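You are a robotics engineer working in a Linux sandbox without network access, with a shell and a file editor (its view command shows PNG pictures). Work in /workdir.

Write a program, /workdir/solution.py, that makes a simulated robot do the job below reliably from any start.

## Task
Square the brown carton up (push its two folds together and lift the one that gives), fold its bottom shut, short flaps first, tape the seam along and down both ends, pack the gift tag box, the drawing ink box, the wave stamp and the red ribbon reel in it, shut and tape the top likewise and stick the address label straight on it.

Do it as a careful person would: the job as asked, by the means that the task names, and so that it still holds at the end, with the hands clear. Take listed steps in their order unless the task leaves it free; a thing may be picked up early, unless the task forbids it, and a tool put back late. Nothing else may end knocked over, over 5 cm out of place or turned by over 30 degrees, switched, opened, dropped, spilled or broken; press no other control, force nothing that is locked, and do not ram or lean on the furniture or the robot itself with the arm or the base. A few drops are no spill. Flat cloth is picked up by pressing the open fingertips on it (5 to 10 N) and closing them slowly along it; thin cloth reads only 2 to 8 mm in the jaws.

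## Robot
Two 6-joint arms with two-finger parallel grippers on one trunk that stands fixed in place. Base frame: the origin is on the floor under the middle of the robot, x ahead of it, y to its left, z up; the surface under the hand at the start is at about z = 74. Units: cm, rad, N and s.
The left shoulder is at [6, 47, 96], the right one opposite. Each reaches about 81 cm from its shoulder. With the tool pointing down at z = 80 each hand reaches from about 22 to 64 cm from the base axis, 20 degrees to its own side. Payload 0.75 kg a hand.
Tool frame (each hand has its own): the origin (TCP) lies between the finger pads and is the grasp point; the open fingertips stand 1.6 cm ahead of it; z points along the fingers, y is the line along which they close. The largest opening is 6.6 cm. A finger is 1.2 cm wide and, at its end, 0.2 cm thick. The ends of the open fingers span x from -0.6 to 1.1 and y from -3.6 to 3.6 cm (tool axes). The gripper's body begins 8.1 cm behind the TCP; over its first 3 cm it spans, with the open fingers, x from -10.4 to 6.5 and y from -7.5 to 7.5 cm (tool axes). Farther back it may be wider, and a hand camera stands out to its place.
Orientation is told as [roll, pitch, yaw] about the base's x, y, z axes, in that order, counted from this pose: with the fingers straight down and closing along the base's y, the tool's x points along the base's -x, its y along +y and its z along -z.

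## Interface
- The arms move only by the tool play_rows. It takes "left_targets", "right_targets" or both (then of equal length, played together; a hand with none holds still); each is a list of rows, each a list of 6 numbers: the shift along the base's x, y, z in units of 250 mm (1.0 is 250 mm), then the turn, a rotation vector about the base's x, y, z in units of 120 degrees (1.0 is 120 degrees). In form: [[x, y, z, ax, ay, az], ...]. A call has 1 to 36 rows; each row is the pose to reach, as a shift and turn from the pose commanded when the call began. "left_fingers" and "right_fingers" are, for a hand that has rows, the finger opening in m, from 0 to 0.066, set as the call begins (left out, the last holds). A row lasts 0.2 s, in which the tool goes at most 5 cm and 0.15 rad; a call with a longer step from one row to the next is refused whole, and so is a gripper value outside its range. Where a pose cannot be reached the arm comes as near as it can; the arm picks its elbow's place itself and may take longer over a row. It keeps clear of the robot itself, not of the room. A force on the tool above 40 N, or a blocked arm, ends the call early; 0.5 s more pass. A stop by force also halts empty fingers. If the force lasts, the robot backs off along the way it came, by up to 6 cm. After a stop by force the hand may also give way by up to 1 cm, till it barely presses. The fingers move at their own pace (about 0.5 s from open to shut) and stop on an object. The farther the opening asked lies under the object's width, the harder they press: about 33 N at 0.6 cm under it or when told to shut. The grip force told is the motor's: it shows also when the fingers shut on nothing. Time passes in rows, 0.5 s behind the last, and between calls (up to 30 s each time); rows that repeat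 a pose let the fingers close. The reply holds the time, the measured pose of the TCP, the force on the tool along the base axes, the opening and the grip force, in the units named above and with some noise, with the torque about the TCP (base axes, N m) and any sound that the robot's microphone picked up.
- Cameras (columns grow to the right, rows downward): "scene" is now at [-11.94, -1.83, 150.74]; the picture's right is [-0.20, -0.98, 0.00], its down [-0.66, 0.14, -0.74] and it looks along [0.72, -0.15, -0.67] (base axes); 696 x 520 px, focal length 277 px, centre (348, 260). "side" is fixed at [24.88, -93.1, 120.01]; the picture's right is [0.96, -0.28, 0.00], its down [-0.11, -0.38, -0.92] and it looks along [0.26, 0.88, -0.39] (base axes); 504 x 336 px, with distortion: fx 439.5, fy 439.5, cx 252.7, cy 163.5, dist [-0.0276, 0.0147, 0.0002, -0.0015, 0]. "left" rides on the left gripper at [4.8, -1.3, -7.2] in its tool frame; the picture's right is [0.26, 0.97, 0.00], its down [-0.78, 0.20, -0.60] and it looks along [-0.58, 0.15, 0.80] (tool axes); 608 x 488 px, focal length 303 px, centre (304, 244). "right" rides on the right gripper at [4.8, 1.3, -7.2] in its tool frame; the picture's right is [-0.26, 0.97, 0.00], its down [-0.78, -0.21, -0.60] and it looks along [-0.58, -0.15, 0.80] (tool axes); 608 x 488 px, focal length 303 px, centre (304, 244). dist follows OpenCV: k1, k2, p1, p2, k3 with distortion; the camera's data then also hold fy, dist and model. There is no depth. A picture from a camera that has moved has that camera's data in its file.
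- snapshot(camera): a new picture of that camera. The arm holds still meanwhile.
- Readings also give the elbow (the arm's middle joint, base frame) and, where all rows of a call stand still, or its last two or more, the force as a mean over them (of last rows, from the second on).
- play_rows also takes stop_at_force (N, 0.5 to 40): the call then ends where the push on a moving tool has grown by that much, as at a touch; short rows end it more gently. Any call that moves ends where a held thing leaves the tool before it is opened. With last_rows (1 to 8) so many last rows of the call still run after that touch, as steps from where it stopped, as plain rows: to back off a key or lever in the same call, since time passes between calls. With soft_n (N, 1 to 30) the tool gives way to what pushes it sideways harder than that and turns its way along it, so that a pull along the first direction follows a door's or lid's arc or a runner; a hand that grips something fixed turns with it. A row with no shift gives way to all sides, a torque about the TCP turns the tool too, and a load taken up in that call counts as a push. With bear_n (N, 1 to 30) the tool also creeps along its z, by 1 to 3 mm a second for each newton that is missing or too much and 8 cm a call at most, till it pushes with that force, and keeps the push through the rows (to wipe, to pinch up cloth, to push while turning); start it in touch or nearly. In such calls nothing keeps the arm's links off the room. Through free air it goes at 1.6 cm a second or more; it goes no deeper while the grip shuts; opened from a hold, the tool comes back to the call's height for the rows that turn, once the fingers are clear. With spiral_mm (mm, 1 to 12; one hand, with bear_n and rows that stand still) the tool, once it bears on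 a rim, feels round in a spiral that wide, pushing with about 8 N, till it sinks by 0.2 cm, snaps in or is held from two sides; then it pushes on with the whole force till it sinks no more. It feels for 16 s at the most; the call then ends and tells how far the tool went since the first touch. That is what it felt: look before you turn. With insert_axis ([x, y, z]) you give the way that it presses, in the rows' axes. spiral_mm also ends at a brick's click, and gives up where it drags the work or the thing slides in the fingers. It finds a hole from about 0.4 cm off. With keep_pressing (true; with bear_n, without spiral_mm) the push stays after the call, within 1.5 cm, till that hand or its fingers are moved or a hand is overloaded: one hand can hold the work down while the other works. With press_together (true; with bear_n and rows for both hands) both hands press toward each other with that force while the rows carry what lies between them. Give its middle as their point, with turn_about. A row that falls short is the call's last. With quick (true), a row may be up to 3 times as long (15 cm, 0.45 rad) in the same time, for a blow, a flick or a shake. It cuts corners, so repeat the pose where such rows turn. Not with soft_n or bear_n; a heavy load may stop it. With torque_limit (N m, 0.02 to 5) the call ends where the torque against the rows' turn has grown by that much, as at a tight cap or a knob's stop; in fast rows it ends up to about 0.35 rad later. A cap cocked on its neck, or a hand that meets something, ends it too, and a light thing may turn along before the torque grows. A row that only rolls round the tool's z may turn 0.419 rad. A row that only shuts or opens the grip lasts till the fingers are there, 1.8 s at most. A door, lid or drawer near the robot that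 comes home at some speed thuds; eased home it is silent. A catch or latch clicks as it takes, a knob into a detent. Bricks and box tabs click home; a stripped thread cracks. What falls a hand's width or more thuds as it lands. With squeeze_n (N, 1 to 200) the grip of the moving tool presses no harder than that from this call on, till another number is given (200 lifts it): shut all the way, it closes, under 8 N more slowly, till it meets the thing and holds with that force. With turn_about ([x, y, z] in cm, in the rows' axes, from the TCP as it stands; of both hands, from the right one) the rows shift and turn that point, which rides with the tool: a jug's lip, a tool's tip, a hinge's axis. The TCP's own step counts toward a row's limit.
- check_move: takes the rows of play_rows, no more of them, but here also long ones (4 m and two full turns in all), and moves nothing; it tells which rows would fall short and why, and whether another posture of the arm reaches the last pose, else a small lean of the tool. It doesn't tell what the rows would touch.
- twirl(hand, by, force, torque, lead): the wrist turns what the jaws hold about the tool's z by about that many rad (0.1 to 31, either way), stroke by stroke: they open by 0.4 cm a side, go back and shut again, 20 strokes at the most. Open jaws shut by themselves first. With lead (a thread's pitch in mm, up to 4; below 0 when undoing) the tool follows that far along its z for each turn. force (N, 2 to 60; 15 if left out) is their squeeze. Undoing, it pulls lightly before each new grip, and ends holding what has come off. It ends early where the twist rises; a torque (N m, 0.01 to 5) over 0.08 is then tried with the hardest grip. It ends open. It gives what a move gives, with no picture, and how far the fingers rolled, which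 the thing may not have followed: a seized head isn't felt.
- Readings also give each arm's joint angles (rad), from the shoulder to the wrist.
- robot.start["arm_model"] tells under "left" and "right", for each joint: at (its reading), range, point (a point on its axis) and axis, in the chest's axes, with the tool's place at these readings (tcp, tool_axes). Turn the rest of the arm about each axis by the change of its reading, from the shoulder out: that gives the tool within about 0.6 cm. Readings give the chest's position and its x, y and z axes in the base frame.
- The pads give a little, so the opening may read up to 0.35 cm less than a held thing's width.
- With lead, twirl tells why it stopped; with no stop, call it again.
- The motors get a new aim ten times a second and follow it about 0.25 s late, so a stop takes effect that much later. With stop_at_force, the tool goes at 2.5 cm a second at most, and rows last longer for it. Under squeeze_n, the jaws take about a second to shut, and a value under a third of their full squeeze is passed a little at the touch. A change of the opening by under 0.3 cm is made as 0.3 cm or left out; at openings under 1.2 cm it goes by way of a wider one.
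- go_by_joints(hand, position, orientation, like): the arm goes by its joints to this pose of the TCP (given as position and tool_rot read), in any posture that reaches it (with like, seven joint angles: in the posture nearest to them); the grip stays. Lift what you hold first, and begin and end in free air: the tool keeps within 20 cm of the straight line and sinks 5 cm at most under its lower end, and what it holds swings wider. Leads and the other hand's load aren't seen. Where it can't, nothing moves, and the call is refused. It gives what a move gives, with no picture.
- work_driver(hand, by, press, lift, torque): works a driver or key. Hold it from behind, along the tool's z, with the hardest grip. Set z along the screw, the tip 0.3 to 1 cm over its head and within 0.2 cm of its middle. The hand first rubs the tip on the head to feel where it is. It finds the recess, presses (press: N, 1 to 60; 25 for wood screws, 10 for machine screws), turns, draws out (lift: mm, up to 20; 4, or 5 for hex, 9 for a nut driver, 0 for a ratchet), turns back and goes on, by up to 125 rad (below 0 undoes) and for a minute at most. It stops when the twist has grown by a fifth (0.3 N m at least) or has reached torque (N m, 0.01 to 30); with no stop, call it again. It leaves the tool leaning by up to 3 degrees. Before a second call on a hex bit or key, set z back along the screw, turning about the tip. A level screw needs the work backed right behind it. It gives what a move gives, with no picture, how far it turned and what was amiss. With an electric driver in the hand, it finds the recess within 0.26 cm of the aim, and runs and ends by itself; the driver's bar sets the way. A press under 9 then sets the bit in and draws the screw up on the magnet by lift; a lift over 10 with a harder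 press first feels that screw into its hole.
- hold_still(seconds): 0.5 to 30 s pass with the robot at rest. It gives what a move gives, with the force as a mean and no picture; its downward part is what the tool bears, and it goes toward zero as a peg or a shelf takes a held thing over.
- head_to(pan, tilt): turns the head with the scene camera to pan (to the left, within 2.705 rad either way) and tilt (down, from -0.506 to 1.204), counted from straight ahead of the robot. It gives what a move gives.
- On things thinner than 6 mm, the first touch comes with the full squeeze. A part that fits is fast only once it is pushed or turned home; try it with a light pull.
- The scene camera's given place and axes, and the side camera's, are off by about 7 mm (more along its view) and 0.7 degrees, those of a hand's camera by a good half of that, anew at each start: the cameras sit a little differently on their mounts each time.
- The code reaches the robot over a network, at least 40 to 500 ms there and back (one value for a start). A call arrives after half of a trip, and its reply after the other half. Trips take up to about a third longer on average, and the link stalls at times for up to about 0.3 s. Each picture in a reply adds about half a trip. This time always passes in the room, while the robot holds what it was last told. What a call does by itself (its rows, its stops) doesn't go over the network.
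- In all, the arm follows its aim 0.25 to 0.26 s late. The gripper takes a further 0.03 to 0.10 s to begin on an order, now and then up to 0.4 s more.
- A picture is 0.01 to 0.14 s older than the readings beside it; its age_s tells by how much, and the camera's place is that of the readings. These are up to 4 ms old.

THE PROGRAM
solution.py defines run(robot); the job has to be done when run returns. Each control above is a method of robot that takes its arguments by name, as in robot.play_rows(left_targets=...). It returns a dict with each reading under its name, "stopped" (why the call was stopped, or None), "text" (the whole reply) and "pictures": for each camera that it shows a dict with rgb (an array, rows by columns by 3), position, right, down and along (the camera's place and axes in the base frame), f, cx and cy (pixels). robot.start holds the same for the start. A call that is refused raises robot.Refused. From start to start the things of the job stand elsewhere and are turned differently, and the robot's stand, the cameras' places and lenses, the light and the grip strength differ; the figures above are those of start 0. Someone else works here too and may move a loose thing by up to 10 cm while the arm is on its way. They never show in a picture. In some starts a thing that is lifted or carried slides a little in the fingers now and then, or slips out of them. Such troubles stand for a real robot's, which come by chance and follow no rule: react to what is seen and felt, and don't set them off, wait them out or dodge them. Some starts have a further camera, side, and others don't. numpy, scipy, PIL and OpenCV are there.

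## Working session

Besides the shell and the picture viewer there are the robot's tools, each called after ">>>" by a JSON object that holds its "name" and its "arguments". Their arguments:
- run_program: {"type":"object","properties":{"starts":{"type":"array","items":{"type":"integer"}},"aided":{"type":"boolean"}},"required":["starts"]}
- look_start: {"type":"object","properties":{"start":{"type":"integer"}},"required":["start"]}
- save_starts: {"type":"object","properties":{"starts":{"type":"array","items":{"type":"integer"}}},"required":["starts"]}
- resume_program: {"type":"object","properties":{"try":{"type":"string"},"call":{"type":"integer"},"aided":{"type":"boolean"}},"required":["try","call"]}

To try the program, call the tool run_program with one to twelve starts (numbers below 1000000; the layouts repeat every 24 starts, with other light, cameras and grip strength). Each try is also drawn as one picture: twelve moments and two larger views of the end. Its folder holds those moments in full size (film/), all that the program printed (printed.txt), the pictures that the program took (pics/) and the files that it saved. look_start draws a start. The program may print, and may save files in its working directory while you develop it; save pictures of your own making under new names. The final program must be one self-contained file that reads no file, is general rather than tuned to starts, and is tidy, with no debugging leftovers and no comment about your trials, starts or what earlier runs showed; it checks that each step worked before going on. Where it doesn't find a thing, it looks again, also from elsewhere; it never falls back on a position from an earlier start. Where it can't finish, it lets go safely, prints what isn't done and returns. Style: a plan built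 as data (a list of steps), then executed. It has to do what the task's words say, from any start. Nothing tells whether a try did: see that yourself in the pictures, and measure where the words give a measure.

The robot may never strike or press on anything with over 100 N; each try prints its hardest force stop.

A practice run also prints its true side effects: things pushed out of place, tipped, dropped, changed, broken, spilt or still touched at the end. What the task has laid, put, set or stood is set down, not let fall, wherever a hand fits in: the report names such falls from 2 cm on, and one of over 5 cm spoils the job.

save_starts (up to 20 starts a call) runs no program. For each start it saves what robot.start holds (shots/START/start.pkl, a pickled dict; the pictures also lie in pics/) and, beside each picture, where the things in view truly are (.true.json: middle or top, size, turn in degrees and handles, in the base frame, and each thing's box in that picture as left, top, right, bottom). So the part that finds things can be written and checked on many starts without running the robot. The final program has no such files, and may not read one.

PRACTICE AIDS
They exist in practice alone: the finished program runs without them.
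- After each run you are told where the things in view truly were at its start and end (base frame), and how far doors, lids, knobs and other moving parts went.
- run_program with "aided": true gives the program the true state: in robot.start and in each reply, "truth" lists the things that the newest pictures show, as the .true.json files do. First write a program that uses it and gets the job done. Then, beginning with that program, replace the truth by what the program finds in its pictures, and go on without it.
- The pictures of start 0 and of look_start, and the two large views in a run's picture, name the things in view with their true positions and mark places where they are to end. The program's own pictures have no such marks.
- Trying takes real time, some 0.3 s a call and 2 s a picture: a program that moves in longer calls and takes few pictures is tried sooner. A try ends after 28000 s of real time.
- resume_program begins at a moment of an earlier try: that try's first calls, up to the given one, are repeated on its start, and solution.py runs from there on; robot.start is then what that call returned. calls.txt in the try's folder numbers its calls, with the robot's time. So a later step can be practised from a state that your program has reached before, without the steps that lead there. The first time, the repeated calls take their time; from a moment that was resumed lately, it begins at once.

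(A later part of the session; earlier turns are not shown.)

```bash
cd /workdir; cat src/b_arms.py
```

```text
# ---------------------------------------------------------------- the arms

HANDS = ('left', 'right')
OTHER = {'left': 'right', 'right': 'left'}
UPPER_ARM, FOREARM, WRIST, ELBOW_BEND = 30.594, 30.0, 20.0, 0.1974
LOW_STOPS = vec(-3.054, -1.815, 0.62, -3.054, -1.832, -3.054)
HIGH_STOPS = vec(3.054, 1.2217, 3.106, 3.054, 2.199, 3.054)
TRAILING = vec(1.5, 10, 7, 3, 3, 4) / 1000
STIFFNESS = vec(86, 270, 225, 35, 75, 20) * 100
WIDEST, REACH = 6.6, 59.3
HAND_HULL = np.vstack([cuboid((0,), (-3.6, 3.6), (TIP,)), cuboid((-2.2, 2.2), (-8, 8), (-6.5, -9.5)),
                       cuboid((6.5,), (-3, 3), (-7, -9)), cuboid((-10.4,), (-2.5, 2.5), (-10, -13.5)),
                       cuboid((-3, 3), (-3, 3), (-WRIST,))])


class Slipped(Trouble):
    """What the fingers held has left them."""


class Arm:
    """One arm's kinematics, its latest readings and what it has been told.

    A pose is (TCP, tool axes).  misread: what has to be added to the joints' readings; offset: how far the hand has been
    seen off besides; load: the corners of what is held; bearing: where pushes act; the last two in the tool's axes.
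    """

    def __init__(self, name):
        self.name, self.sense = name, -1.0 if name == 'left' else 1.0
        self.shoulder = vec(6, -47 * self.sense, 96)
        self.pose = self.goal = self.sent = self.joints = self.aimed = self.force = self.width = self.squeeze = None
        self.trim = self.push = self.offset = self.bearing = NONE
        self.lag = self.misread = np.zeros(6)
        self.load = None

    def read(self, reply):
        self.joints = np.delete(vec(*reply[f'{self.name}_joint angles']), 2) + self.misread
        self.pose = self.chain(self.joints)[0]
        self.force = vec(*reply[f'{self.name}_contact_force'])
        self.width, self.squeeze = reply[f'{self.name}_gripper_width'], reply[f'{self.name}_grasp_force']

    def room(self, joints):
        """The least distance from the joints' stops."""
        return float(np.minimum(joints - self.misread - LOW_STOPS, HIGH_STOPS - joints + self.misread).min())

    def as_read(self, joints):
        """The pose that the robot takes these true joint angles for."""
        return self.chain(joints - self.misread)[0]

    def rest(self):
        """Take the measured pose for the commanded one."""
        self.goal, self.sent, self.aimed = self.pose, self.as_read(self.joints), self.joints
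        self.trim = self.push = NONE

    def seen_off(self, by):
        """The hand has been seen so far from where it was thought to be; this holds till it travels elsewhere."""
        self.offset, self.shoulder = self.offset + by, self.shoulder + by
        self.pose, self.goal, self.sent = (shifted(pose, by) for pose in (self.pose, self.goal, self.sent))

    def catch_up(self, free):
        """Trim the command by what the hand is off its goal along these base axes."""
        trim = self.trim + 0.8 * np.clip(self.goal[0] - self.pose[0], -1.5, 1.5) * free
        self.trim = trim * 3 / max(3, norm(trim))

    def chain(self, joints):
        """The pose, the elbow, the wrist and the axes of the six joints."""
        waist = rot_z(self.sense * joints[0])
        elbow = self.shoulder + waist @ rot_y(joints[1] + ELBOW_BEND)[:, 2] * UPPER_ARM
        forearm = waist @ rot_y(joints[1] + joints[2])
        wrist = elbow + forearm[:, 2] * FOREARM
        rolled = forearm @ rot_z(self.sense * joints[3])
        axes = rolled @ rot_y(joints[4]) @ rot_z(self.sense * joints[5])
        pins = [self.sense * UP, waist[:, 1], waist[:, 1], self.sense * forearm[:, 2], rolled[:, 1], self.sense * axes[:, 2]]
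        return (wrist + axes[:, 2] * WRIST, axes), elbow, wrist, np.array(pins)

    def postures(self, pose):
        """Both sets of joint angles that give a pose, whatever the joints' stops."""
        x, y, z = pose[0] - pose[1][:, 2] * WRIST - self.shoulder
        span = math.sqrt(x * x + y * y + z * z)
        if not 5 < span < UPPER_ARM + FOREARM - 0.01:
            return []
        waist, slope = math.atan2(y, x), math.atan2(math.hypot(x, y), z)
        upper = slope - math.acos((UPPER_ARM ** 2 + span ** 2 - FOREARM ** 2) / (2 * UPPER_ARM * span)) - ELBOW_BEND
        fore = slope + math.acos((FOREARM ** 2 + span ** 2 - UPPER_ARM ** 2) / (2 * FOREARM * span))
        m = (rot_z(waist) @ rot_y(fore)).T @ pose[1]
        bend = math.acos(min(1.0, max(-1.0, m[2, 2])))
        return [vec(self.sense * waist, upper, fore - upper, self.sense * math.atan2(k * m[1, 2], k * m[0, 2]),
                    k * bend, self.sense * math.atan2(k * m[2, 1], -k * m[2, 0])) for k in (1, -1)]

    def nearest(self, pose, joints):
        return min(self.postures(pose), key=lambda q: abs(q - joints)[3:5].sum(), default=None)

    def room_along(self, joints, path):
        """The least distance from the joints' stops and from a straight wrist along a path; below 0 if it is not possible."""
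        room, last = self.room(joints), path[0]
        for pose in path[1:]:
            distance, angle = gap(last, pose)
            for part in between(last, pose, math.ceil(max(distance / 4, angle / 0.15, 1))):
                following = self.nearest(part, joints)
                if following is None or abs(following - joints).max() > 0.9:
                    return -1.0
                joints, room = following, min(room, self.room(following), abs(following[4]) - 0.1)
            last = pose
        return room

    def posture_for(self, path):
        """The room along a path and the joint angles to begin it with."""
        options = [(self.room_along(q, path), q) for q in self.postures(path[0])]
        return max(options, key=lambda o: min(o[0], 0.25) + 0.1 * (o[1][4] > 0) * (o[0] > 0.05), default=(-1.0, None))

    def span(self, pose):
        """How far from the shoulder the wrist is at a pose."""
        return norm(pose[0] - pose[1][:, 2] * WRIST - self.shoulder)

    def within_reach(self, pose):
        """The pose, drawn in if it is a little too far off."""
        out = pose[0] - pose[1][:, 2] * WRIST - self.shoulder
        return shifted(pose, -unit(out) * np.clip(norm(out) - REACH, 0, 3))

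    def commands(self, path, push):
        """What to command so that the soft joints follow a path and press with a force: (pose, joints' state) a row."""
        lag, last, rows = self.lag, self.aimed, []
        for i, pose in enumerate(path):
            joints = self.nearest(self.within_reach(shifted(pose, self.trim)), last)
            if joints is None or self.room(joints) < min(-0.1, self.room(last) - 1e-6) or abs(joints - last).max() > 0.7:
                raise Trouble(f'the {self.name} arm cannot follow its path at {np.round(pose[0])}')
            lag, last = np.clip(lag + (joints - last) / 0.012, -1, 1), joints
            (tcp, axes), elbow, wrist, pins = self.chain(joints)
            levers = np.cross(pins, tcp - np.array([self.shoulder, self.shoulder, elbow, wrist, wrist, wrist]))
            yielding = (levers + np.cross(pins, axes @ self.bearing)) / STIFFNESS[:, None]
            upper, fore, hand = np.diff([self.shoulder, elbow, wrist, tcp], axis=0) @ np.cross(pins[1], UP) / (30, 30, 20)
            sag = vec(0, 12 * upper + 11 * fore + 3 * hand, 6 * fore + 3 * hand, -0.55 * levers[3, 2], -0.25 * levers[4, 2], 0) / 1000
            force = self.push + (push - self.push) * min(1, (i + 1) / min(len(path), 4))
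            told = np.clip(joints + TRAILING * lag - sag + yielding @ force, LOW_STOPS + self.misread - 0.01, HIGH_STOPS + self.misread + 0.01)
            rows.append((self.as_read(told), (lag, joints)))
        return rows

    def lowest(self, pose=None):
        """The height of the lowest point of hand and load."""
        tcp, axes = pose or self.pose
        return tcp[2] + (np.vstack([HAND_HULL, HAND_HULL if self.load is None else self.load]) @ axes[2]).min()

    def raised(self, pose, floor):
        """The pose lifted till hand and load clear a height, and drawn in if the arm is too short for that."""
        tcp = pose[0] + UP * max(0.0, floor - self.lowest(pose))
        out = tcp - pose[1][:, 2] * WRIST - self.shoulder
        if tcp[2] > pose[0][2] and norm(out) > 58:
            tcp = tcp - unit(at_height(out, 0)) * (norm(out[:2]) - math.sqrt(58 ** 2 - out[2] ** 2))
        return tcp, pose[1]

    def sweep(self, first, last, floor):
        """A path that is straight in the joints but keeps above a height."""
        for count in range(2, 120):
            path = [self.chain(first + (last - first) * i / count)[0] for i in range(count + 1)]
            steps = np.array([gap(a, b) for a, b in zip(path, path[1:])]).max(0)
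            if steps[0] < 4.4 and steps[1] < 0.135 and abs(last - first).max() / count < 0.2:
                break
        return [self.raised(pose, floor) for pose in path[1:]]


class Motion:
    """Moves the two arms along paths."""

    def __init__(self, robot):
        self.robot = robot
        self.left, self.right = Arm('left'), Arm('right')
        self.arms = {'left': self.left, 'right': self.right}
        self.heard = []
        self.read(robot.start)
        for arm in self.arms.values():
            arm.rest()

    def read(self, reply):
        for arm in self.arms.values():
            arm.read(reply)
        self.heard += str(reply.get('heard') or '').replace(',', ' ').split()

    def play(self, paths, fingers=None, push=None, **options):
        """Play one path for each named hand, a pose a row."""
        count = max(map(len, paths.values()))
        paths = {hand: path + path[-1:] * (count - len(path)) for hand, path in paths.items()}
        push = {hand: (push or {}).get(hand, self.arms[hand].push) for hand in paths}
        options.update({f'{hand}_fingers': min(width, WIDEST) / 100 for hand, width in (fingers or {}).items()})
        for _ in range(8):
            paths = self._play_till_stop(paths, push, options)
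            if not paths:
                return
        raise Trouble('the arm stops again and again')

    def _play_till_stop(self, paths, push, options):
        """Returns what is left of the paths after a harmless stop."""
        arms = [self.arms[hand] for hand in paths]
        rows, last = [], [arm.sent for arm in arms]
        for i, row in enumerate(zip(*(arm.commands(paths[arm.name], push[arm.name]) for arm in arms))):
            steps = np.array([gap(a, b[0]) for a, b in zip(last, row)]).max(0)
            parts = math.ceil(max(steps[0] / 4.9, steps[1] / 0.147, 1))
            rows += [(i, poses, [state for _, state in row]) for poses in zip(*(between(a, b[0], parts) for a, b in zip(last, row)))]
            last = rows[-1][1]
        for first in range(0, len(rows), 36):
            chunk = rows[first:first + 36]
            targets = {f'{arm.name}_targets': [[*((poses[k][0] - arm.sent[0]) / 25).tolist(),
                                                *(log_rot(poses[k][1] @ arm.sent[1].T) * 1.5 / math.pi).tolist()]
                                               for _, poses, _ in chunk] for k, arm in enumerate(arms)}
            reply = self.robot.play_rows(**targets, **options)
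            self.read(reply)
            short = [key for key in reply if 'out of reach' in key]
            if reply['stopped'] or short:
                for arm in arms:
                    arm.rest()
                why = reply['stopped'] or short[0]
                if 'left the tool' not in why:
                    raise Trouble(why)
                if any(arm.load is not None and (len(arms) == 1 or f'{arm.name} hand' in why) for arm in arms):
                    raise Slipped(why)
                row = int((re.findall(r'row (\d+)', why) or [1])[0])
                return {hand: path[chunk[min(row, len(chunk)) - 1][0]:] for hand, path in paths.items()}
            for arm, pose, state in zip(arms, *chunk[-1][1:]):
                arm.goal, arm.sent, arm.push = paths[arm.name][chunk[-1][0]], pose, push[arm.name]
                arm.lag, arm.aimed = state
        return None

    def move(self, ways, speed=15.0, spin=0.6, hold=0, **options):
        """Go straight through a pose or a list of poses with each named hand, both in step."""
        ways = {hand: way if isinstance(way, list) else [way] for hand, way in ways.items()}
        paths = {hand: [self.arms[hand].goal] for hand in ways}
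        for k in range(max(map(len, ways.values()))):
            ends = {hand: way[min(k, len(way) - 1)] for hand, way in ways.items()}
            distance, angle = np.array([gap(paths[hand][-1], ends[hand]) for hand in ways]).max(0)
            count = math.ceil(max(distance / speed * 5, angle / spin * 5, 1) - 1e-6)
            for hand in ways:
                paths[hand] += between(paths[hand][-1], ends[hand], count)
        self.play({hand: path[1:] + path[-1:] * hold for hand, path in paths.items()}, **options)

    def shift(self, hand, by, **options):
        self.move({hand: shifted(self.arms[hand].goal, by)}, **options)

    def stay(self, hands, rows=3, **options):
        self.play({hand: [self.arms[hand].goal] * rows for hand in hands}, **options)

    def grip(self, hand, width, rows=4, **options):
        self.stay([hand], rows, fingers={hand: width}, **options)

    def settle(self, *hands, within=0.25, free=(1, 1, 1)):
        """Trim the command till the hands read where they are meant to be, along the base axes in which they are free."""
        for _ in range(3):
            off = [arm for arm in map(self.arms.get, hands) if norm((arm.goal[0] - arm.pose[0]) * free) > within]
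            if not off:
                return
            for arm in off:
                arm.catch_up(free)
            self.stay([arm.name for arm in off], 2)

    def descend(self, hand, pose):
        """Go down to a pose step by step; False, and up again, if something is in the way."""
        arm = self.arms[hand]
        first = arm.goal
        for count, stage in enumerate(between(first, pose, math.ceil(gap(first, pose)[0]))):
            step, before = arm.goal[0][2] - stage[0][2], arm.pose[0][2]
            self.move({hand: stage}, speed=6)
            behind = arm.pose[0][2] - stage[0][2]
            if count == 0:
                arm.trim = arm.trim - UP * np.clip(behind - 0.15, 0, 0.6)
            elif before - arm.pose[0][2] < 0.4 * step and behind > 0.85:
                self.move({hand: first})
                return False
        return True

    def lower(self, hand, pose):
        """Go down to a pose in small steps, but no farther than the hand follows."""
        arm = self.arms[hand]
        for stage in between(arm.goal, pose, math.ceil(gap(arm.goal, pose)[0] / 0.6)):
            before = arm.pose[0][2]
            self.move({hand: stage}, speed=3, hold=1)
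            if before - arm.pose[0][2] < 0.2 and arm.pose[0][2] - stage[0][2] > 0.4:
                return False
        return True

    def feel(self, poses):
        """Lower each hand from above its pose in small steps till it sinks no more; returns how far above the pose it is then."""
        depth = dict.fromkeys(poses, -0.9)
        self.move({hand: shifted(pose, UP * 0.9) for hand, pose in poses.items()}, speed=4, hold=1)
        sinking = list(poses)
        while sinking:
            before = {hand: self.arms[hand].pose[0][2] for hand in sinking}
            for hand in sinking:
                depth[hand] += 0.45
            self.move({hand: shifted(poses[hand], -UP * depth[hand]) for hand in sinking}, speed=2.5, hold=1)
            sinking = [hand for hand in sinking if before[hand] - self.arms[hand].pose[0][2] > 0.15
                       or self.arms[hand].pose[0][2] - self.arms[hand].goal[0][2] < 0.1]
            if max(depth.values()) > 2.6:
                raise Trouble('nothing is felt under the fingers')
        log('felt', *[f'{h} {depth[h]:.1f} {self.arms[h].pose[0][2] - poses[h][0][2]:.2f}' for h in poses])
        return {hand: self.arms[hand].pose[0][2] - pose[0][2] for hand, pose in poses.items()}

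    def press(self, poses, force):
        """Feel for what lies under each hand at its pose and press on it."""
        heights = self.feel(poses)
        for hand, height in heights.items():
            self.arms[hand].seen_off(-UP * height)
        self.move(poses, speed=3, hold=1, push=dict.fromkeys(poses, -UP * force))
        return heights

    def by_joints(self, arm, pose, like):
        joints = arm.nearest(pose, like)
        if joints is None:
            raise Trouble(f'the {arm.name} hand cannot reach {np.round(pose[0])}')
        sent = arm.as_read(joints)
        reply = self.robot.go_by_joints(hand=arm.name, position=(sent[0] - arm.offset).tolist(), orientation=roll_pitch_yaw(sent[1] @ TOOL_DOWN),
                                        like=np.insert(joints - arm.misread, 2, 0).tolist())
        self.read(reply)
        arm.rest()
        if reply['stopped']:
            raise Trouble(reply['stopped'])
        arm.goal, arm.sent, arm.aimed = pose, sent, arm.nearest(pose, arm.joints)

    def take_stock(self):
        """Make sure of what both arms are told, by a small move to a stated pose."""
        for arm in self.arms.values():
            self.by_joints(arm, arm.raised(arm.pose, arm.lowest() + 1), arm.joints)

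    def lift(self, hands, floor, push=None, speed=18.0):
        """Ease off and rise till these hands clear a height."""
        arms = [self.arms[hand] for hand in hands]
        ups = {arm.name: arm.raised(arm.goal, floor) for arm in arms}
        push = {hand: (push or {}).get(hand, NONE) for hand in hands}
        if any(gap(ups[arm.name], arm.goal)[0] > 0.2 or norm(arm.push - push[arm.name]) > 0 for arm in arms):
            self.move(ups, speed, push=push)

    def travel(self, ways, floor, fingers=None, speed=15.0, push=None):
        """Up, across above a height and down to the first pose of each way, in a posture that can go on along that way."""
        ways = {hand: way if isinstance(way, list) else [way] for hand, way in ways.items()}
        self.lift(list(ways), floor, push)
        paths = {}
        for hand, way in ways.items():
            arm = self.arms[hand]
            arm.seen_off(-arm.offset)
            arm.trim, above = NONE, arm.raised(way[0], floor)
            room, joints = arm.posture_for([above] + way)
            if room < -0.05:
                raise Trouble(f'the {hand} hand cannot reach {np.round(way[0][0])}')
            present = arm.nearest(arm.goal, arm.joints)
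            if present[4] * joints[4] < 0 or min(abs(present[4]), abs(joints[4])) < 0.12:
                self.lift([hand], floor + 7, push)
                above = arm.raised(above, floor + 7)
                self.by_joints(arm, above, joints)
                paths[hand] = [above]
            else:
                paths[hand] = arm.sweep(present, joints, floor)
        self.play(paths, fingers, push)
        if any(gap(self.arms[hand].goal, way[0])[0] > 0.05 for hand, way in ways.items()):
            self.move({hand: way[0] for hand, way in ways.items()}, speed)
```

```bash
cd /workdir; grep -n "^def " src/f_handling.py; sed -n '/^def take_gun/,$p' src/f_handling.py | head -120; cat tmp/sub.py; cat tmp/ne3.py; cat tl.sh st.sh
```

```text
13:def hand_points(width):
19:def obstacles(job, but=None):
33:def clearance(points, blocks):
55:def span(goods, askew):
60:def opening_for(goods, askew=0):
64:def merit(job, hand, goods, place, grasp):
77:def best_grasp(job, hand, goods, place, tilts=(20, 8, 30, 42), askews=(0,), beyonds=(0,)):
86:def without_carton(job, picture):
93:def search_goods(job, goods):
108:def know_place(job, goods):
113:def look_closely(job, hand, goods):
129:def close_in(job, hand, goods, grasp):
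150:def pick(job, hand, goods, **choices):
175:def check_hold(job, hand):
180:def put(job, hand, place):
193:def room_for(job, goods, place):
198:def drag(job, ways, force):
205:def raking_way(goods, place, by, axes):
211:def plan_rake(job, goods):
231:def rake(job, goods):
251:def free_place(job, hand, spots):
271:def is_aside(job, goods):
275:def shelf_spots(job):
279:def set_down(job, hand):
285:def move_one(job, hands, waiting):
300:def move_aside(job, hands):
311:def gun_way(place, grip):
317:def easiest(arm, ways):
322:def take_gun(job, grips=WORKING_GRIPS):
352:def lay_gun(job, place):
364:def park_gun(job):
369:def return_gun(job):
def take_gun(job, grips=WORKING_GRIPS):
    arm = job.right
    if arm.load is not None:
        return
    for _ in range(4):
        planned = job.gun
        grip = easiest(arm, {grip: gun_way(planned, grip) for grip in grips})
        job.travel({'right': gun_way(planned, grip)}, job.floor, {'right': 5.5})
        job.gun = find_gun(job.look('right'), planned, 12)
        log('gun', grip, planned, job.gun)
        if job.gun is None:
            job.gun = next((found for picture in views(job) if (found := find_gun(picture, planned, 16)) is not None), planned)
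        elif norm(job.gun[:2] - planned[:2]) < 3.5 and abs(job.gun[2] - planned[2]) < 8:
            break
    else:
        raise Trouble('the tape gun is not to be found')
    pose = gun_way(job.gun, grip)[1]
    job.move({'right': shifted(pose, UP * 3.5)}, speed=10)
    job.settle('right')
    job.move({'right': pose}, speed=6, hold=1)
    job.grip('right', 0, 5, squeeze_n=200)
    if not 1.6 < arm.width < 3.0:
        raise Trouble(f'the tape gun is not rightly in the fingers ({arm.width} cm)')
    if job.gun_home is None:
        job.gun_home = job.gun
    arm.load, job.gun, job.gun_grip = (GUN_HULL - GUN_GRIP) @ aim(0, *grip), None, grip
    job.gun_hold = vec(4.7, 0, 0), aim(0, grip[0] + 4, grip[1])
    job.shift('right', UP * 4, speed=6, push={'right': UP * GUN_WEIGHT})


def lay_gun(job, place):
    """Lay the gun down at a place; turned a little about its middle, if the wrist would have to pass its dead point."""
    places = {turn: place + (yawed(place[2]) - yawed(place[2] + turn)) @ GUN_CENTRE + UP * turn for turn in (0, 5, 10, -5, 15, -10, 20, -15, -20)}
    place = places[easiest(job.right, {turn: gun_way(turned, job.gun_grip) for turn, turned in places.items()})]
    pose = gun_way(place, job.gun_grip)[1]
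    job.travel({'right': [shifted(pose, UP * 5), pose]}, job.floor + 1.5, push={'right': UP * GUN_WEIGHT})
    job.move({'right': shifted(pose, UP * 0.6)}, speed=4, push={'right': NONE}, hold=1)
    job.right.load, job.gun = None, place
    job.grip('right', 5.5)
    job.shift('right', UP * 6 - level(place[2]) * job.gun_grip[0] / 20, speed=8)


def park_gun(job):
    take_gun(job, CARRYING_GRIPS)
    lay_gun(job, vec(job.edge + 12, -63, 0))


def return_gun(job):
    take_gun(job)
    lay_gun(job, job.gun_home)
def sub(p,*pairs):
    p='/workdir/'+p; s=open(p).read()
    for a,b in zip(pairs[::2],pairs[1::2]):
        assert a in s,(p,a)
        s=s.replace(a,b)
    open(p,'w').write(s)
def cut(p,a,b,new):
    p='/workdir/'+p; s=open(p).read(); i=s.index(a); j=s.index(b,i+1) if b else len(s)
    open(p,'w').write(s[:i]+new+s[j:])
import glob,re,sys,numpy as np
num=r'(-?[\d.]+)'
for s_ in sys.argv[2:]:
    d='/workdir/runs/%s_start%s'%(sys.argv[1],s_)
    T=open(d+'/text.txt').read()
    snd=[(float(re.search(r't: ([\d.]+)',b)[1]),re.search(r'heard: (.*)',b)[1]) for b in T.split('\n#') if 'heard: ' in b and re.search(r't: ([\d.]+)',b)]
    cur=None;prev=0;out=[]
    for l in open(d+'/log.txt'):
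        if ' blues ' in l or 'TROUBLE in tape' in l or 'TROUBLE in check' in l:
            if out: print(s_,' '.join(out)); out=[]
            if len(l.split())<6 or 'TROUBLE' in l: print('    ',l[:110].strip())
        m=re.search(r'^(\d+) stage '+num+' '+num+' '+num+' w '+num,l)
        if m: t=int(m[1]); cur=[float(x) for x in m.groups()[1:]]; s=''.join(''.join(w[0] for w in x.replace(',',' ').split()) for tt,x in snd if max(prev,t-3.2)+0.5<tt<=t+0.5); prev=t; continue
        m=re.search(r'gun est \[([^\]]*)\].*TRUE \[([^\]]*)\] bank '+num+' yaw '+num+' lean '+num+r' F \[([^\]]*)\]',l)
        if m and cur:
            e,tr,F=[np.array([float(x) for x in m[i].split()]) for i in (1,2,6)]
            if cur[0]<=-10.3 and cur[2]>=46 and cur[:3]!=[-11.6,-5.8,46]: out.append(f'({tr[0]:.1f} {tr[2]:.1f} y{m[4]} F{F[0]:.0f} {s})'.replace(' )',')'))
            if cur[0]==-10.3: out.insert(0,f'{t} w{cur[3]}')
            cur=None
#!/bin/bash
# tl.sh run start t0 t1 : compact taping log
awk -v a=$3 -v b=$4 '$1>=a && $1<=b' /workdir/runs/$1_start$2/log.txt | grep -v ' part ' | awk '/ stage /{s=$3" "$4" "$5" w"$7" h"$8; next} /gun est/{sub(/gun est/,s" est"); s=""} {print}' | sed 's/ bank/ b/g; s/\. / /g; s/\.\]/]/g; s/ez \[[^]]*\]//' | cut -c1-${5:-150}
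#!/bin/bash
cd /workdir
for d in runs/$1_*; do echo == $d; grep 'TROUBLE\|ODD' $d/log.txt|cut -c1-${2:-150}; grep '#' $d/log.txt|tail -1; done
```

```bash
cd /workdir; python3 tmp/ne3.py 093 18 14 6 22 23 96 101 4 | cut -c1-330; ./tl.sh 093 18 0 2000 170 | awk '/tape the top/{f=1} f' | head -75
```

```text
18 679 w2.2 (-9.2 1.2 y-1 F4 r) (-11.3 2.1 y0 F4) (-11.5 0.3 y-1 F1) (-11.0 0.5 y0 F-8) (-11.0 0.5 y0 F-8) (-11.7 -4.2 y-2 F-2) (-11.6 -1.3 y-2 F-4) (-11.7 -1.6 y-3 F-4 r) (-11.7 -3.3 y-3 F-5 r) (-11.7 -4.7 y-3 F-5 r) (-11.5 -5.9 y-3 F-6)
     735 blues -40 -39 -38
18 1274 w2.2 (-9.1 1.1 y1 F3 r) (-11.4 2.0 y2 F2) (-11.3 0.3 y1 F-1) (-11.0 0.4 y2 F-9) (-11.1 0.4 y3 F-8) (-11.0 0.4 y4 F-9) (-11.0 0.4 y2 F-6) (-11.0 0.4 y2 F-4) (-11.7 -3.9 y-1 F-3) (-11.6 -0.9 y-1 F-7) (-11.6 -1.2 y-3 F-4) (-11.5 -2.6 y-3 F-6) (-11.6 -3.4 y-5 F-1) (-11.7 -4.5 y-6 F-4)
     1336 blues -11 -3 2
18 1437 w2.3 (-8.1 1.1 y1 F5 r) (-10.6 1.8 y1 F3) (-11.0 0.4 y2 F-2) (-11.0 0.4 y2 F-10 r) (-11.0 0.4 y5 F-8) (-10.9 0.3 y6 F-9) (-11.1 0.4 y5 F-6) (-11.6 -8.6 y-4 F-0)
     1491 blues 0 0 1
18 1583 w2.3 (-8.6 1.1 y1 F3) (-11.1 2.0 y1 F4 r) (-11.5 -0.1 y1 F-1) (-11.5 -1.7 y-1 F-6 r) (-11.7 -3.7 y-7 F-3 r) (-11.8 -5.0 y-6 F-5 r) (-11.7 -6.7 y-5 F-3 sr) (-11.7 -7.9 y-5 F-5)
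     1634 blues -23 -23 -23
14 901 w2.3 (-9.1 1.2 y0 F2 r) (-12.1 1.5 y0 F3) (-12.2 -0.4 y1 F0) (-11.6 -1.7 y0 F-5) (-11.6 -3.4 y-2 F-5 r) (-11.5 -5.1 y-2 F-6 r) (-11.6 -6.7 y-1 F-4) (-11.6 -7.8 y-2 F-5)
     968 blues -61 -58 -52
14 1651 w2.2 (-9.6 1.2 y1 F2) (-12.1 2.0 y2 F3) (-12.2 -0.1 y1 F0) (-11.4 -0.0 y1 F-6 r) (-11.7 -2.8 y1 F-3 r) (-11.5 -4.4 y1 F-3 r) (-11.6 -6.0 y1 F-3 sr) (-11.5 -7.2 y1 F-3 r)
     1716 blues -61 -62 -59
6 741 w2.2 (-9.6 1.1 y-1 F4 r) (-12.5 1.5 y-1 F4) (-12.4 -0.5 y-1 F1) (-11.5 -1.0 y-1 F-7 r) (-11.6 -2.3 y-2 F-4 r) (-11.7 -4.3 y-1 F-5 r) (-11.5 -5.7 y-1 F-4) (-11.5 -7.1 y-1 F-7)
     794 blues -43 -44 -43
6 1346 w2.2 (-9.8 1.1 y0 F3 r) (-12.9 1.4 y0 F3) (-12.5 -0.3 y0 F0) (-11.6 -0.8 y0 F-3 r) (-11.5 -2.7 y1 F-4 r) (-11.7 -4.3 y1 F-4 r) (-11.6 -6.0 y1 F-2 sr) (-11.5 -7.0 y0 F-3 r)
     1395 blues -18 -21 -25
22 585 w2.2 (-12.7 -1.2 y-1 F1) (-13.1 1.0 y1 F2) (-13.3 -1.0 y2 F1) (-11.6 -1.2 y1 F-6) (-11.7 -2.6 y1 F-4 r) (-11.7 -4.4 y1 F-5 r) (-11.6 -6.1 y2 F-4) (-11.7 -7.3 y1 F-6)
     635 blues -45 -45 -45
     1097 TROUBLE in tape the top : the tape gun is not to be seen in the hand ['tape_seam:2155', 'start_tape:2090'
22 1182 w2.2 (-12.0 -0.6 y-1 F2) (-12.2 1.3 y1 F3) (-12.7 -0.6 y1 F1) (-11.8 -1.0 y0 F-4 r) (-11.6 -2.6 y1 F-5 r) (-11.6 -4.2 y0 F-6 r) (-11.5 -5.9 y0 F-3 sr) (-11.6 -7.1 y0 F-4 r)
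     1231 blues -12 -14 -15
23 678 w2.2 (-9.9 1.1 y-1 F3 r) (-12.1 1.8 y-2 F3) (-12.5 0.1 y-2 F1) (-11.6 -1.0 y-1 F-7 r) (-11.6 -2.2 y-2 F-4 r) (-11.6 -3.9 y-1 F-5) (-11.6 -5.3 y-1 F-5 r) (-11.6 -6.7 y-1 F-6)
     728 blues -56 -55 -54
23 1264 w2.2 (-11.9 -0.4 y-2 F1) (-12.4 1.6 y1 F3) (-12.7 -0.5 y0 F-0) (-11.6 -0.4 y0 F-4 r) (-11.7 -2.2 y0 F-5 r) (-11.6 -3.8 y1 F-3) (-11.7 -5.5 y1 F-1 rsr) (-11.6 -6.7 y0 F-2 r)
     1312 blues -58 -57 -57
96 766 w2.2 (-10.1 1.0 y1 F1 r) (-11.9 1.8 y1 F3) (-12.0 -0.2 y1 F-0) (-11.6 -0.2 y1 F-7 r) (-11.7 -2.7 y-1 F-4 r) (-11.6 -4.1 y-2 F-5 r) (-11.6 -5.7 y-2 F-6) (-11.6 -7.1 y-2 F-5)
     827 blues -29 -29 -29
96 1449 w2.2 (-9.7 1.2 y2 F3 r) (-12.7 1.6 y2 F3) (-12.3 -0.3 y2 F2) (-11.5 -0.2 y2 F-5 r) (-11.6 -2.7 y2 F-4 r) (-11.5 -4.0 y2 F-5 r) (-11.5 -5.5 y2 F-2 sr) (-11.6 -6.6 y2 F-2 r)
     1509 blues -19 -23 -25
101 693 w2.2 (-8.8 1.2 y-2 F3 r) (-11.1 2.0 y-2 F3) (-11.1 0.4 y-1 F-1) (-10.9 0.5 y-1 F-10) (-11.0 0.5 y-1 F-9) (-10.9 0.5 y0 F-10) (-10.9 0.5 y-4 F-5) (-10.9 0.5 y-2 F-6) (-10.9 0.5 y-1 F-10) (-10.9 0.4 y-3 F-5) (-11.0 0.4 y-3 F-6) (-10.9 0.5 y-2 F-7) (-11.0 0.4 y-1 F-7) (-10.9 0.5 y-1 F-9)
     758 blues 1 0 -1
101 858 w2.2 (-9.1 1.2 y0 F3 r) (-11.5 1.9 y0 F2) (-11.6 0.1 y0 F-0) (-11.7 -1.7 y0 F-6 r) (-11.6 -2.8 y-1 F-6 r) (-11.5 -4.4 y-1 F-5 r) (-11.5 -5.8 y-1 F-4) (-11.6 -7.1 y-1 F-6)
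     914 blues -63 -61 -60
101 1480 w2.2 (-9.6 1.1 y1 F3 r) (-12.1 2.2 y1 F3) (-11.8 0.4 y1 F1) (-10.9 0.6 y2 F-6) (-10.9 0.6 y3 F-7) (-10.8 0.5 y5 F-9) (-7.5 1.2 y0 F-2) (-7.4 1.2 y1 F0 r) (-5.7 1.2 y2 F0 r) (-4.8 1.2 y3 F-2 r) (-3.0 1.8 y-1 F-3)
     1510 TROUBLE in tape the top : stopped in row 5 (right hand): the arm was blocked; the commanded pose is now t
101 1602 w2.2 (-8.2 1.2 y1 F2 r) (-11.1 1.4 y0 F3) (-11.0 0.5 y2 F-1 r) (-10.9 0.6 y2 F-8) (-10.9 0.5 y3 F-7) (-10.9 0.5 y5 F-8) (-10.6 0.8 y2 F-5) (-10.5 0.8 y2 F-6) (-10.6 0.7 y3 F-9) (-7.7 1.3 y-1 F-0) (-7.5 1.1 y-1 F0) (-6.0 1.2 y0 F-0) (-4.9 1.1 y0 F2 sr) (-3.7 1.4 y-1 F-0)
     1668 blues -28 -8 1
     1684 TROUBLE in check the top tape : the right arm cannot follow its path at [53. -52. 90.] ['check_tape:2200'
     1692 blues -27 -8 1
     1698 TROUBLE in check the top tape : the right arm cannot follow its path at [53. -52. 90.] ['check_tape:2200'
     1706 blues -29 -10 -1
     1712 TROUBLE in check the top tape : the right arm cannot follow its path at [53. -52. 90.] ['check_tape:2200'
     1721 blues -28 -6 2
     1727 TROUBLE in check the top tape : the right arm cannot follow its path at [53. -52. 90.] ['check_tape:2200'
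     736 TROUBLE in tape the bottom : the tape does not stick ['tape_seam:2155', 'start_tape:2097']
     766 TROUBLE in tape the bottom : the tape gun is not to be seen in the hand ['tape_seam:2155', 'start_tape:209
4 918 w2.3 (-9.0 1.1 y-4 F2) (-12.0 1.4 y-3 F3) (-11.6 -0.3 y-2 F0) (-11.5 -1.7 y-3 F-5) (-11.6 -3.2 y-8 F-2) (-11.6 -5.1 y-8 F-5) (-11.5 -2.3 y-9 F-5) (-11.6 -2.7 y-9 F-5) (-11.4 -4.3 y-8 F-5) (-11.6 -1.4 y-9 F-5) (-11.7 -1.8 y-10 F-5) (-11.6 -3.6 y-10 F-5) (-11.6 -4.4 y-10 F-2) (-11.7 -5.3 y-10 F-6)
     1058 TROUBLE in check the bottom tape : the tape does not stick ['check_tape:2200', 'tape_seam:2155', 'start_t
     1131 TROUBLE in check the bottom tape : the tape does not stick ['check_tape:2200', 'tape_seam:2155', 'start_t
     1160 TROUBLE in check the bottom tape : the tape gun is not to be seen in the hand ['check_tape:2200', 'tape_s
     1187 TROUBLE in check the bottom tape : the tape gun is not to be seen in the hand ['check_tape:2200', 'tape_s
1314 #923 tape the top
1329 #929 put the tape gun back
1336 box [42.2 -10.7 -31.6 -2.5 84.5 96.5 88.2 88.3] 0.9 0.9 0.9
1336 TRUE c [42.2 -11.1 79.2] ex -31.4  th 88 bt90 ft90 lt90
1336 blues -55 -55 -55 -58 -59 -60 -61 -60 -60 -62
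1336 blues -11 -3 2
1336 box [42.1 -10.7 -31.5 -2.5 83.7 97 87.7 87.5] 0.9 1.0 0.9
1336 TRUE c [42.2 -11.1 79.2] ex -31.4  th 88 bt90 ft90 lt90
1344 gun (42, 180) [43 -52.6 9.9] [43.2 -53 11.9]
1353 span 49.1
1371 held 0.5 [-2.7 2.7 21.3]
1371 box [42.5 -11.4 -31.5 -2.3 91.5 88.6 89.5 90] 0.9 1.0 0.6
1371 TRUE c [42.5 -11.7 79.2] ex -31.3  th 88 bb90 bt90 fb90 ft90 lb90 lt90 rb90
1371 raised? 0 51.9 73.7 88.5
1371 raised? 1 51.6 72.0 90.4
1377  est [15 0.5 2.1] b -4 TRUE [14.8 0.5 1.8] b -4 yaw 1 lean 11 F [1 2 -2] 0.9 -2.9
1378  est [14.9 0.2 1.9] b -1 TRUE [14.8 0.2 1.6] b -1 yaw 0 lean 11 F [-4 -5 -6] 0.1 -0.1
1378 firmness 1.7 22.5
1381 15 -3 4 w2.2 h1 est [14.9 0.3 -3] b -1 TRUE [14.9 0.4 -3.9] b -1 yaw -2 lean 3 F [-3 -4 -5] 0.0 -0.2
1383 14.5 -6 0 w2.2 h1 est [14.6 1.1 -5.8] b -3 TRUE [14.6 0 -6.7] b -1 yaw 2 lean 0 F [-3 -2 -4] -0.1 -2.0
1385 11.6 -6 0 w2.4 h2 est [9 -1 -6.6] b 1 TRUE [11.6 -1.3 -8] b 2 yaw 4 lean 4 F [11 7 -5] 0.2 2.2
1387 11.6 -4 3 w2.4 h1 est [8.6 0.7 -4.5] b -1 TRUE [11.7 0.1 -5.9] b 1 yaw 4 lean 8 F [11 7 -5] -0.1 -0.5
1389 heard snap, rip
1389 11.6 -2 6 w2.4 h2 est [8.6 0.1 -2.4] b -1 TRUE [11.6 -0.8 -3.6] b 2 yaw 7 lean 10 F [9 5 -6] -0.1 -0.3
1391 11.6 0 9 w2.4 h3 est [8.6 -0.5 -0.5] b 1 TRUE [11.7 -1.3 -1.6] b 3 yaw 6 lean 13 F [6 2 -8] -0.0 0.3
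1392 11.7 2 12 w2.2 h3 est [11.6 -1.1 2.4] b 2 TRUE [12 -0.9 1.1] b 1 yaw -1 lean 12 F [1 3 -6] 0.2 1.5
1395 8.8 2 17 w2.2 h3 est [8.9 0.2 2.4] b 0 TRUE [9.4 0.5 1.2] b -1 yaw 0 lean 17 F [3 6 -2] 0.1 0.1
1396 8.4 1.3 18 w2.2 h4 est [8.9 0.2 2.4] b -1 TRUE [9.4 0.5 1.2] b -1 yaw 2 lean 19 F [1 6 6] 0.0 0.1
1398 7 1.3 21 w2.2 h5 est [7.5 -0.5 1.6] b 1 TRUE [7.9 -0.1 1.1] b 0 yaw 1 lean 22 F [3 4 4] 0.1 0.2
1400 5.3 1.3 24 w2.2 h6 est [5.3 -0.5 1.3] b 1 TRUE [6 0.1 1.1] b 0 yaw 1 lean 25 F [2 5 5] 0.1 0.3
1411 felt left 0.5 0.30
1415 2 1.3 30 w2.2 h7 est [1.5 -0 1.3] b 0 TRUE [2.4 0.6 1.1] b 0 yaw 2 lean 30 F [1 1 2] 0.0 0.0
1418 -1.5 1.3 36 w2.2 h8 est [-1.3 -0 1.2] b 1 TRUE [-0.2 0.6 1.1] b 1 yaw 3 lean 38 F [1 0 5] 0.0 0.0
1421 -5 1.3 42 w2.2 h9 est [-5 -0.1 0.8] b 1 TRUE [-3.3 0.6 1.1] b 1 yaw 2 lean 45 F [2 -4 1] 0.0 0.0
1423 -7.5 1.3 45 w2.2 h10 est [-7.4 0.1 0.9] b 2 TRUE [-5.4 0.7 1.2] b 1 yaw 2 lean 49 F [3 -4 2] -0.1 -0.2
1432 felt left 0.9 -0.16
1436 -9 1.3 47 w2.3 h10 est [-8.9 0 1.1] b 2 TRUE [-6.9 0.5 1.1] b 1 yaw 1 lean 52 F [3 -4 2] -0.1 -0.2
1437 -10.3 1.3 48 w2.3 h11 est [-10.3 -0.1 1] b 2 TRUE [-8.1 0.3 1.1] b 1 yaw 1 lean 53 F [5 -5 2] -0.0 -0.0
1439 -12.8 0.8 51 w2.2 h11 est [-12.8 0.2 1.6] b -1 TRUE [-10.6 0.4 1.8] b -1 yaw 1 lean 52 F [3 -5 -4] -0.1 -0.3
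1441 -12.9 -0.5 53 w2.2 h11 est [-13.3 -0.4 0.2] b -1 TRUE [-11 -0.2 0.4] b -1 yaw 2 lean 54 F [-2 0 0] -0.0 -0.0
1442 -11.6 -0.5 55 w2.2 h1 est [-12.5 -0.1 0.9] b -2 TRUE [-11 -0.2 0.4] b -2 yaw 2 lean 54 F [-10 0 4] 0.1 0.1
1444 -11.6 -1.6 57 w2.2 h1 est [-12.6 -0.2 0.1] b -1 TRUE [-11 -0.4 0.4] b 0 yaw 5 lean 61 F [-8 -1 7] -0.1 -0.1
1446 -11.6 -3 59 w2.2 h1 est [-12.6 -0.4 -1.2] b 0 TRUE [-10.9 -0.6 0.3] b 2 yaw 6 lean 69 F [-9 -3 9] -0.1 -0.2
1448 -11.6 -4.4 61 w2.4 h1 est [-11.6 -0.4 -2.5] b 1 TRUE [-11.1 -0.4 0.4] b 3 yaw 5 lean 76 F [-6 -2 10] -0.3 -0.6
1450 -11.6 -5.8 61 w2.3 h1 est [-9.4 -3.2 -7.5] b 0 TRUE [-11.6 -3.2 -8.6] b -1 yaw -4 lean 58 F [-0 1 -2] 0.4 0.6
1453 -11.6 -5.8 46 w2.3 h0 est [-10.4 -2.6 -7.6] b 0 TRUE [-12.2 -2.1 -8.6] b 0 yaw -2 lean 42 F [-5 6 -6] 0.3 0.8
1455 -11.6 -5.8 36 w2.3 h0 est [-11.2 -1.1 -6.9] b -1 TRUE [-13.6 -0.6 -7.7] b -1 yaw 0 lean 31 F [-5 5 -3] 0.0 0.0
1456 -11.8 -5.8 30 w2.3 h0 est [-11.3 -1 -6.2] b -1 TRUE [-13.6 -0.1 -6.9] b -2 yaw 0 lean 26 F [-6 3 -3] 0.0 0.0
1458 -12 -5.8 24 w2.3 h0 est [-11.6 -0.8 -5.9] b -1 TRUE [-14.4 -0 -6.4] b -2 yaw -2 lean 19 F [-8 5 -1] 0.0 0.0
1461 heard snap
1491 box [43.3 -11.8 -30.6 -2.7 89.7 88.1 89.2 87.4] 0.9 0.9 1.0
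1491 TRUE c [43.3 -12.2 79.2] ex -30.7  th 88 bt90 ft90 lt90
1491 blues -56 -56 -56 -58 -58 -60 -59 -62 -62 -61
1491 blues 0 0 1
1491 box [43.3 -11.8 -30.7 -2 84.8 87.1 89.2 86.6] 1.0 0.9 1.0
1491 TRUE c [43.3 -12.2 79.2] ex -30.7  th 88 bt90 ft90 lt90
1499 gun (42, 180) [43 -52.6 9.9] [44 -52.8 11.8]
1505 span 50.1
1520 held 0.6 [-4.6 7.8 21.8]
1520 box [43.6 -12.4 -30.2 -3 91.8 89.8 89.6 90] 0.8 0.9 0.6
1520 TRUE c [43.6 -12.6 79.2] ex -30.4  th 88 bb90 bt90 fb90 ft90 lb90 lt90 rb90
1520 raised? 0 52.0 66.7 80.6
1520 raised? 1 52.2 70.8 81.2
1527  est [14.7 0.4 1.8] b -4 TRUE [14.7 0.4 1.7] b -4 yaw 1 lean 11 F [-4 -5 -6] 0.7 -3.8
1528  est [14.8 0.2 2.1] b -1 TRUE [14.9 0.2 2] b -1 yaw 0 lean 11 F [-5 -6 -6] 0.0 -0.0
1528 firmness 1.8 21.4
1531 15 -3 4 w2.2 h1 est [14.9 0.1 -2.8] b -1 TRUE [14.9 0.1 -2.8] b -1 yaw 1 lean 3 F [-5 -6 -5] 0.0 -0.2
1533 14.5 -6 0 w2.2 h1 est [14.5 1 -5.8] b -3 TRUE [14.5 0.4 -5.9] b -1 yaw -3 lean -1 F [-6 -5 -4] -0.1 -2.3
1535 11.6 -6 0 w2.4 h2 est [9.1 -1 -6.6] b 2 TRUE [11.6 -1.2 -7.1] b 2 yaw 5 lean 4 F [12 7 -5] 0.2 2.3
1537 heard rip, snap, rip
1537 11.6 -4 3 w2.5 h3 est [8.5 0.6 -4.6] b -1 TRUE [11.6 -0.3 -5.1] b 2 yaw 8 lean 7 F [12 6 -5] -0.0 -0.1
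1539 11.6 -2 6 w2.5 h1 est [8.6 0 -2.2] b 0 TRUE [11.5 -0.5 -2.6] b 2 yaw 6 lean 10 F [11 6 -3] 0.0 0.6
1541 11.6 0 9 w2.5 h2 est [8.6 -0.3 0] b 1 TRUE [11.6 -0.3 -0.3] b 2 yaw 8 lean 13 F [9 6 -4] 0.1 1.8
1543 11.7 2 12 w2.2 h2 est [11.5 0.1 2.2] b -1 TRUE [11.6 0.4 1.7] b -2 yaw -1 lean 11 F [4 7 -4] -0.0 -0.6
1545 8.8 2 17 w2.2 h2 est [9.2 -0.4 2.1] b 0 TRUE [9.5 -0.2 1.6] b -1 yaw 0 lean 17 F [4 7 -3] 0.1 -0.0
```

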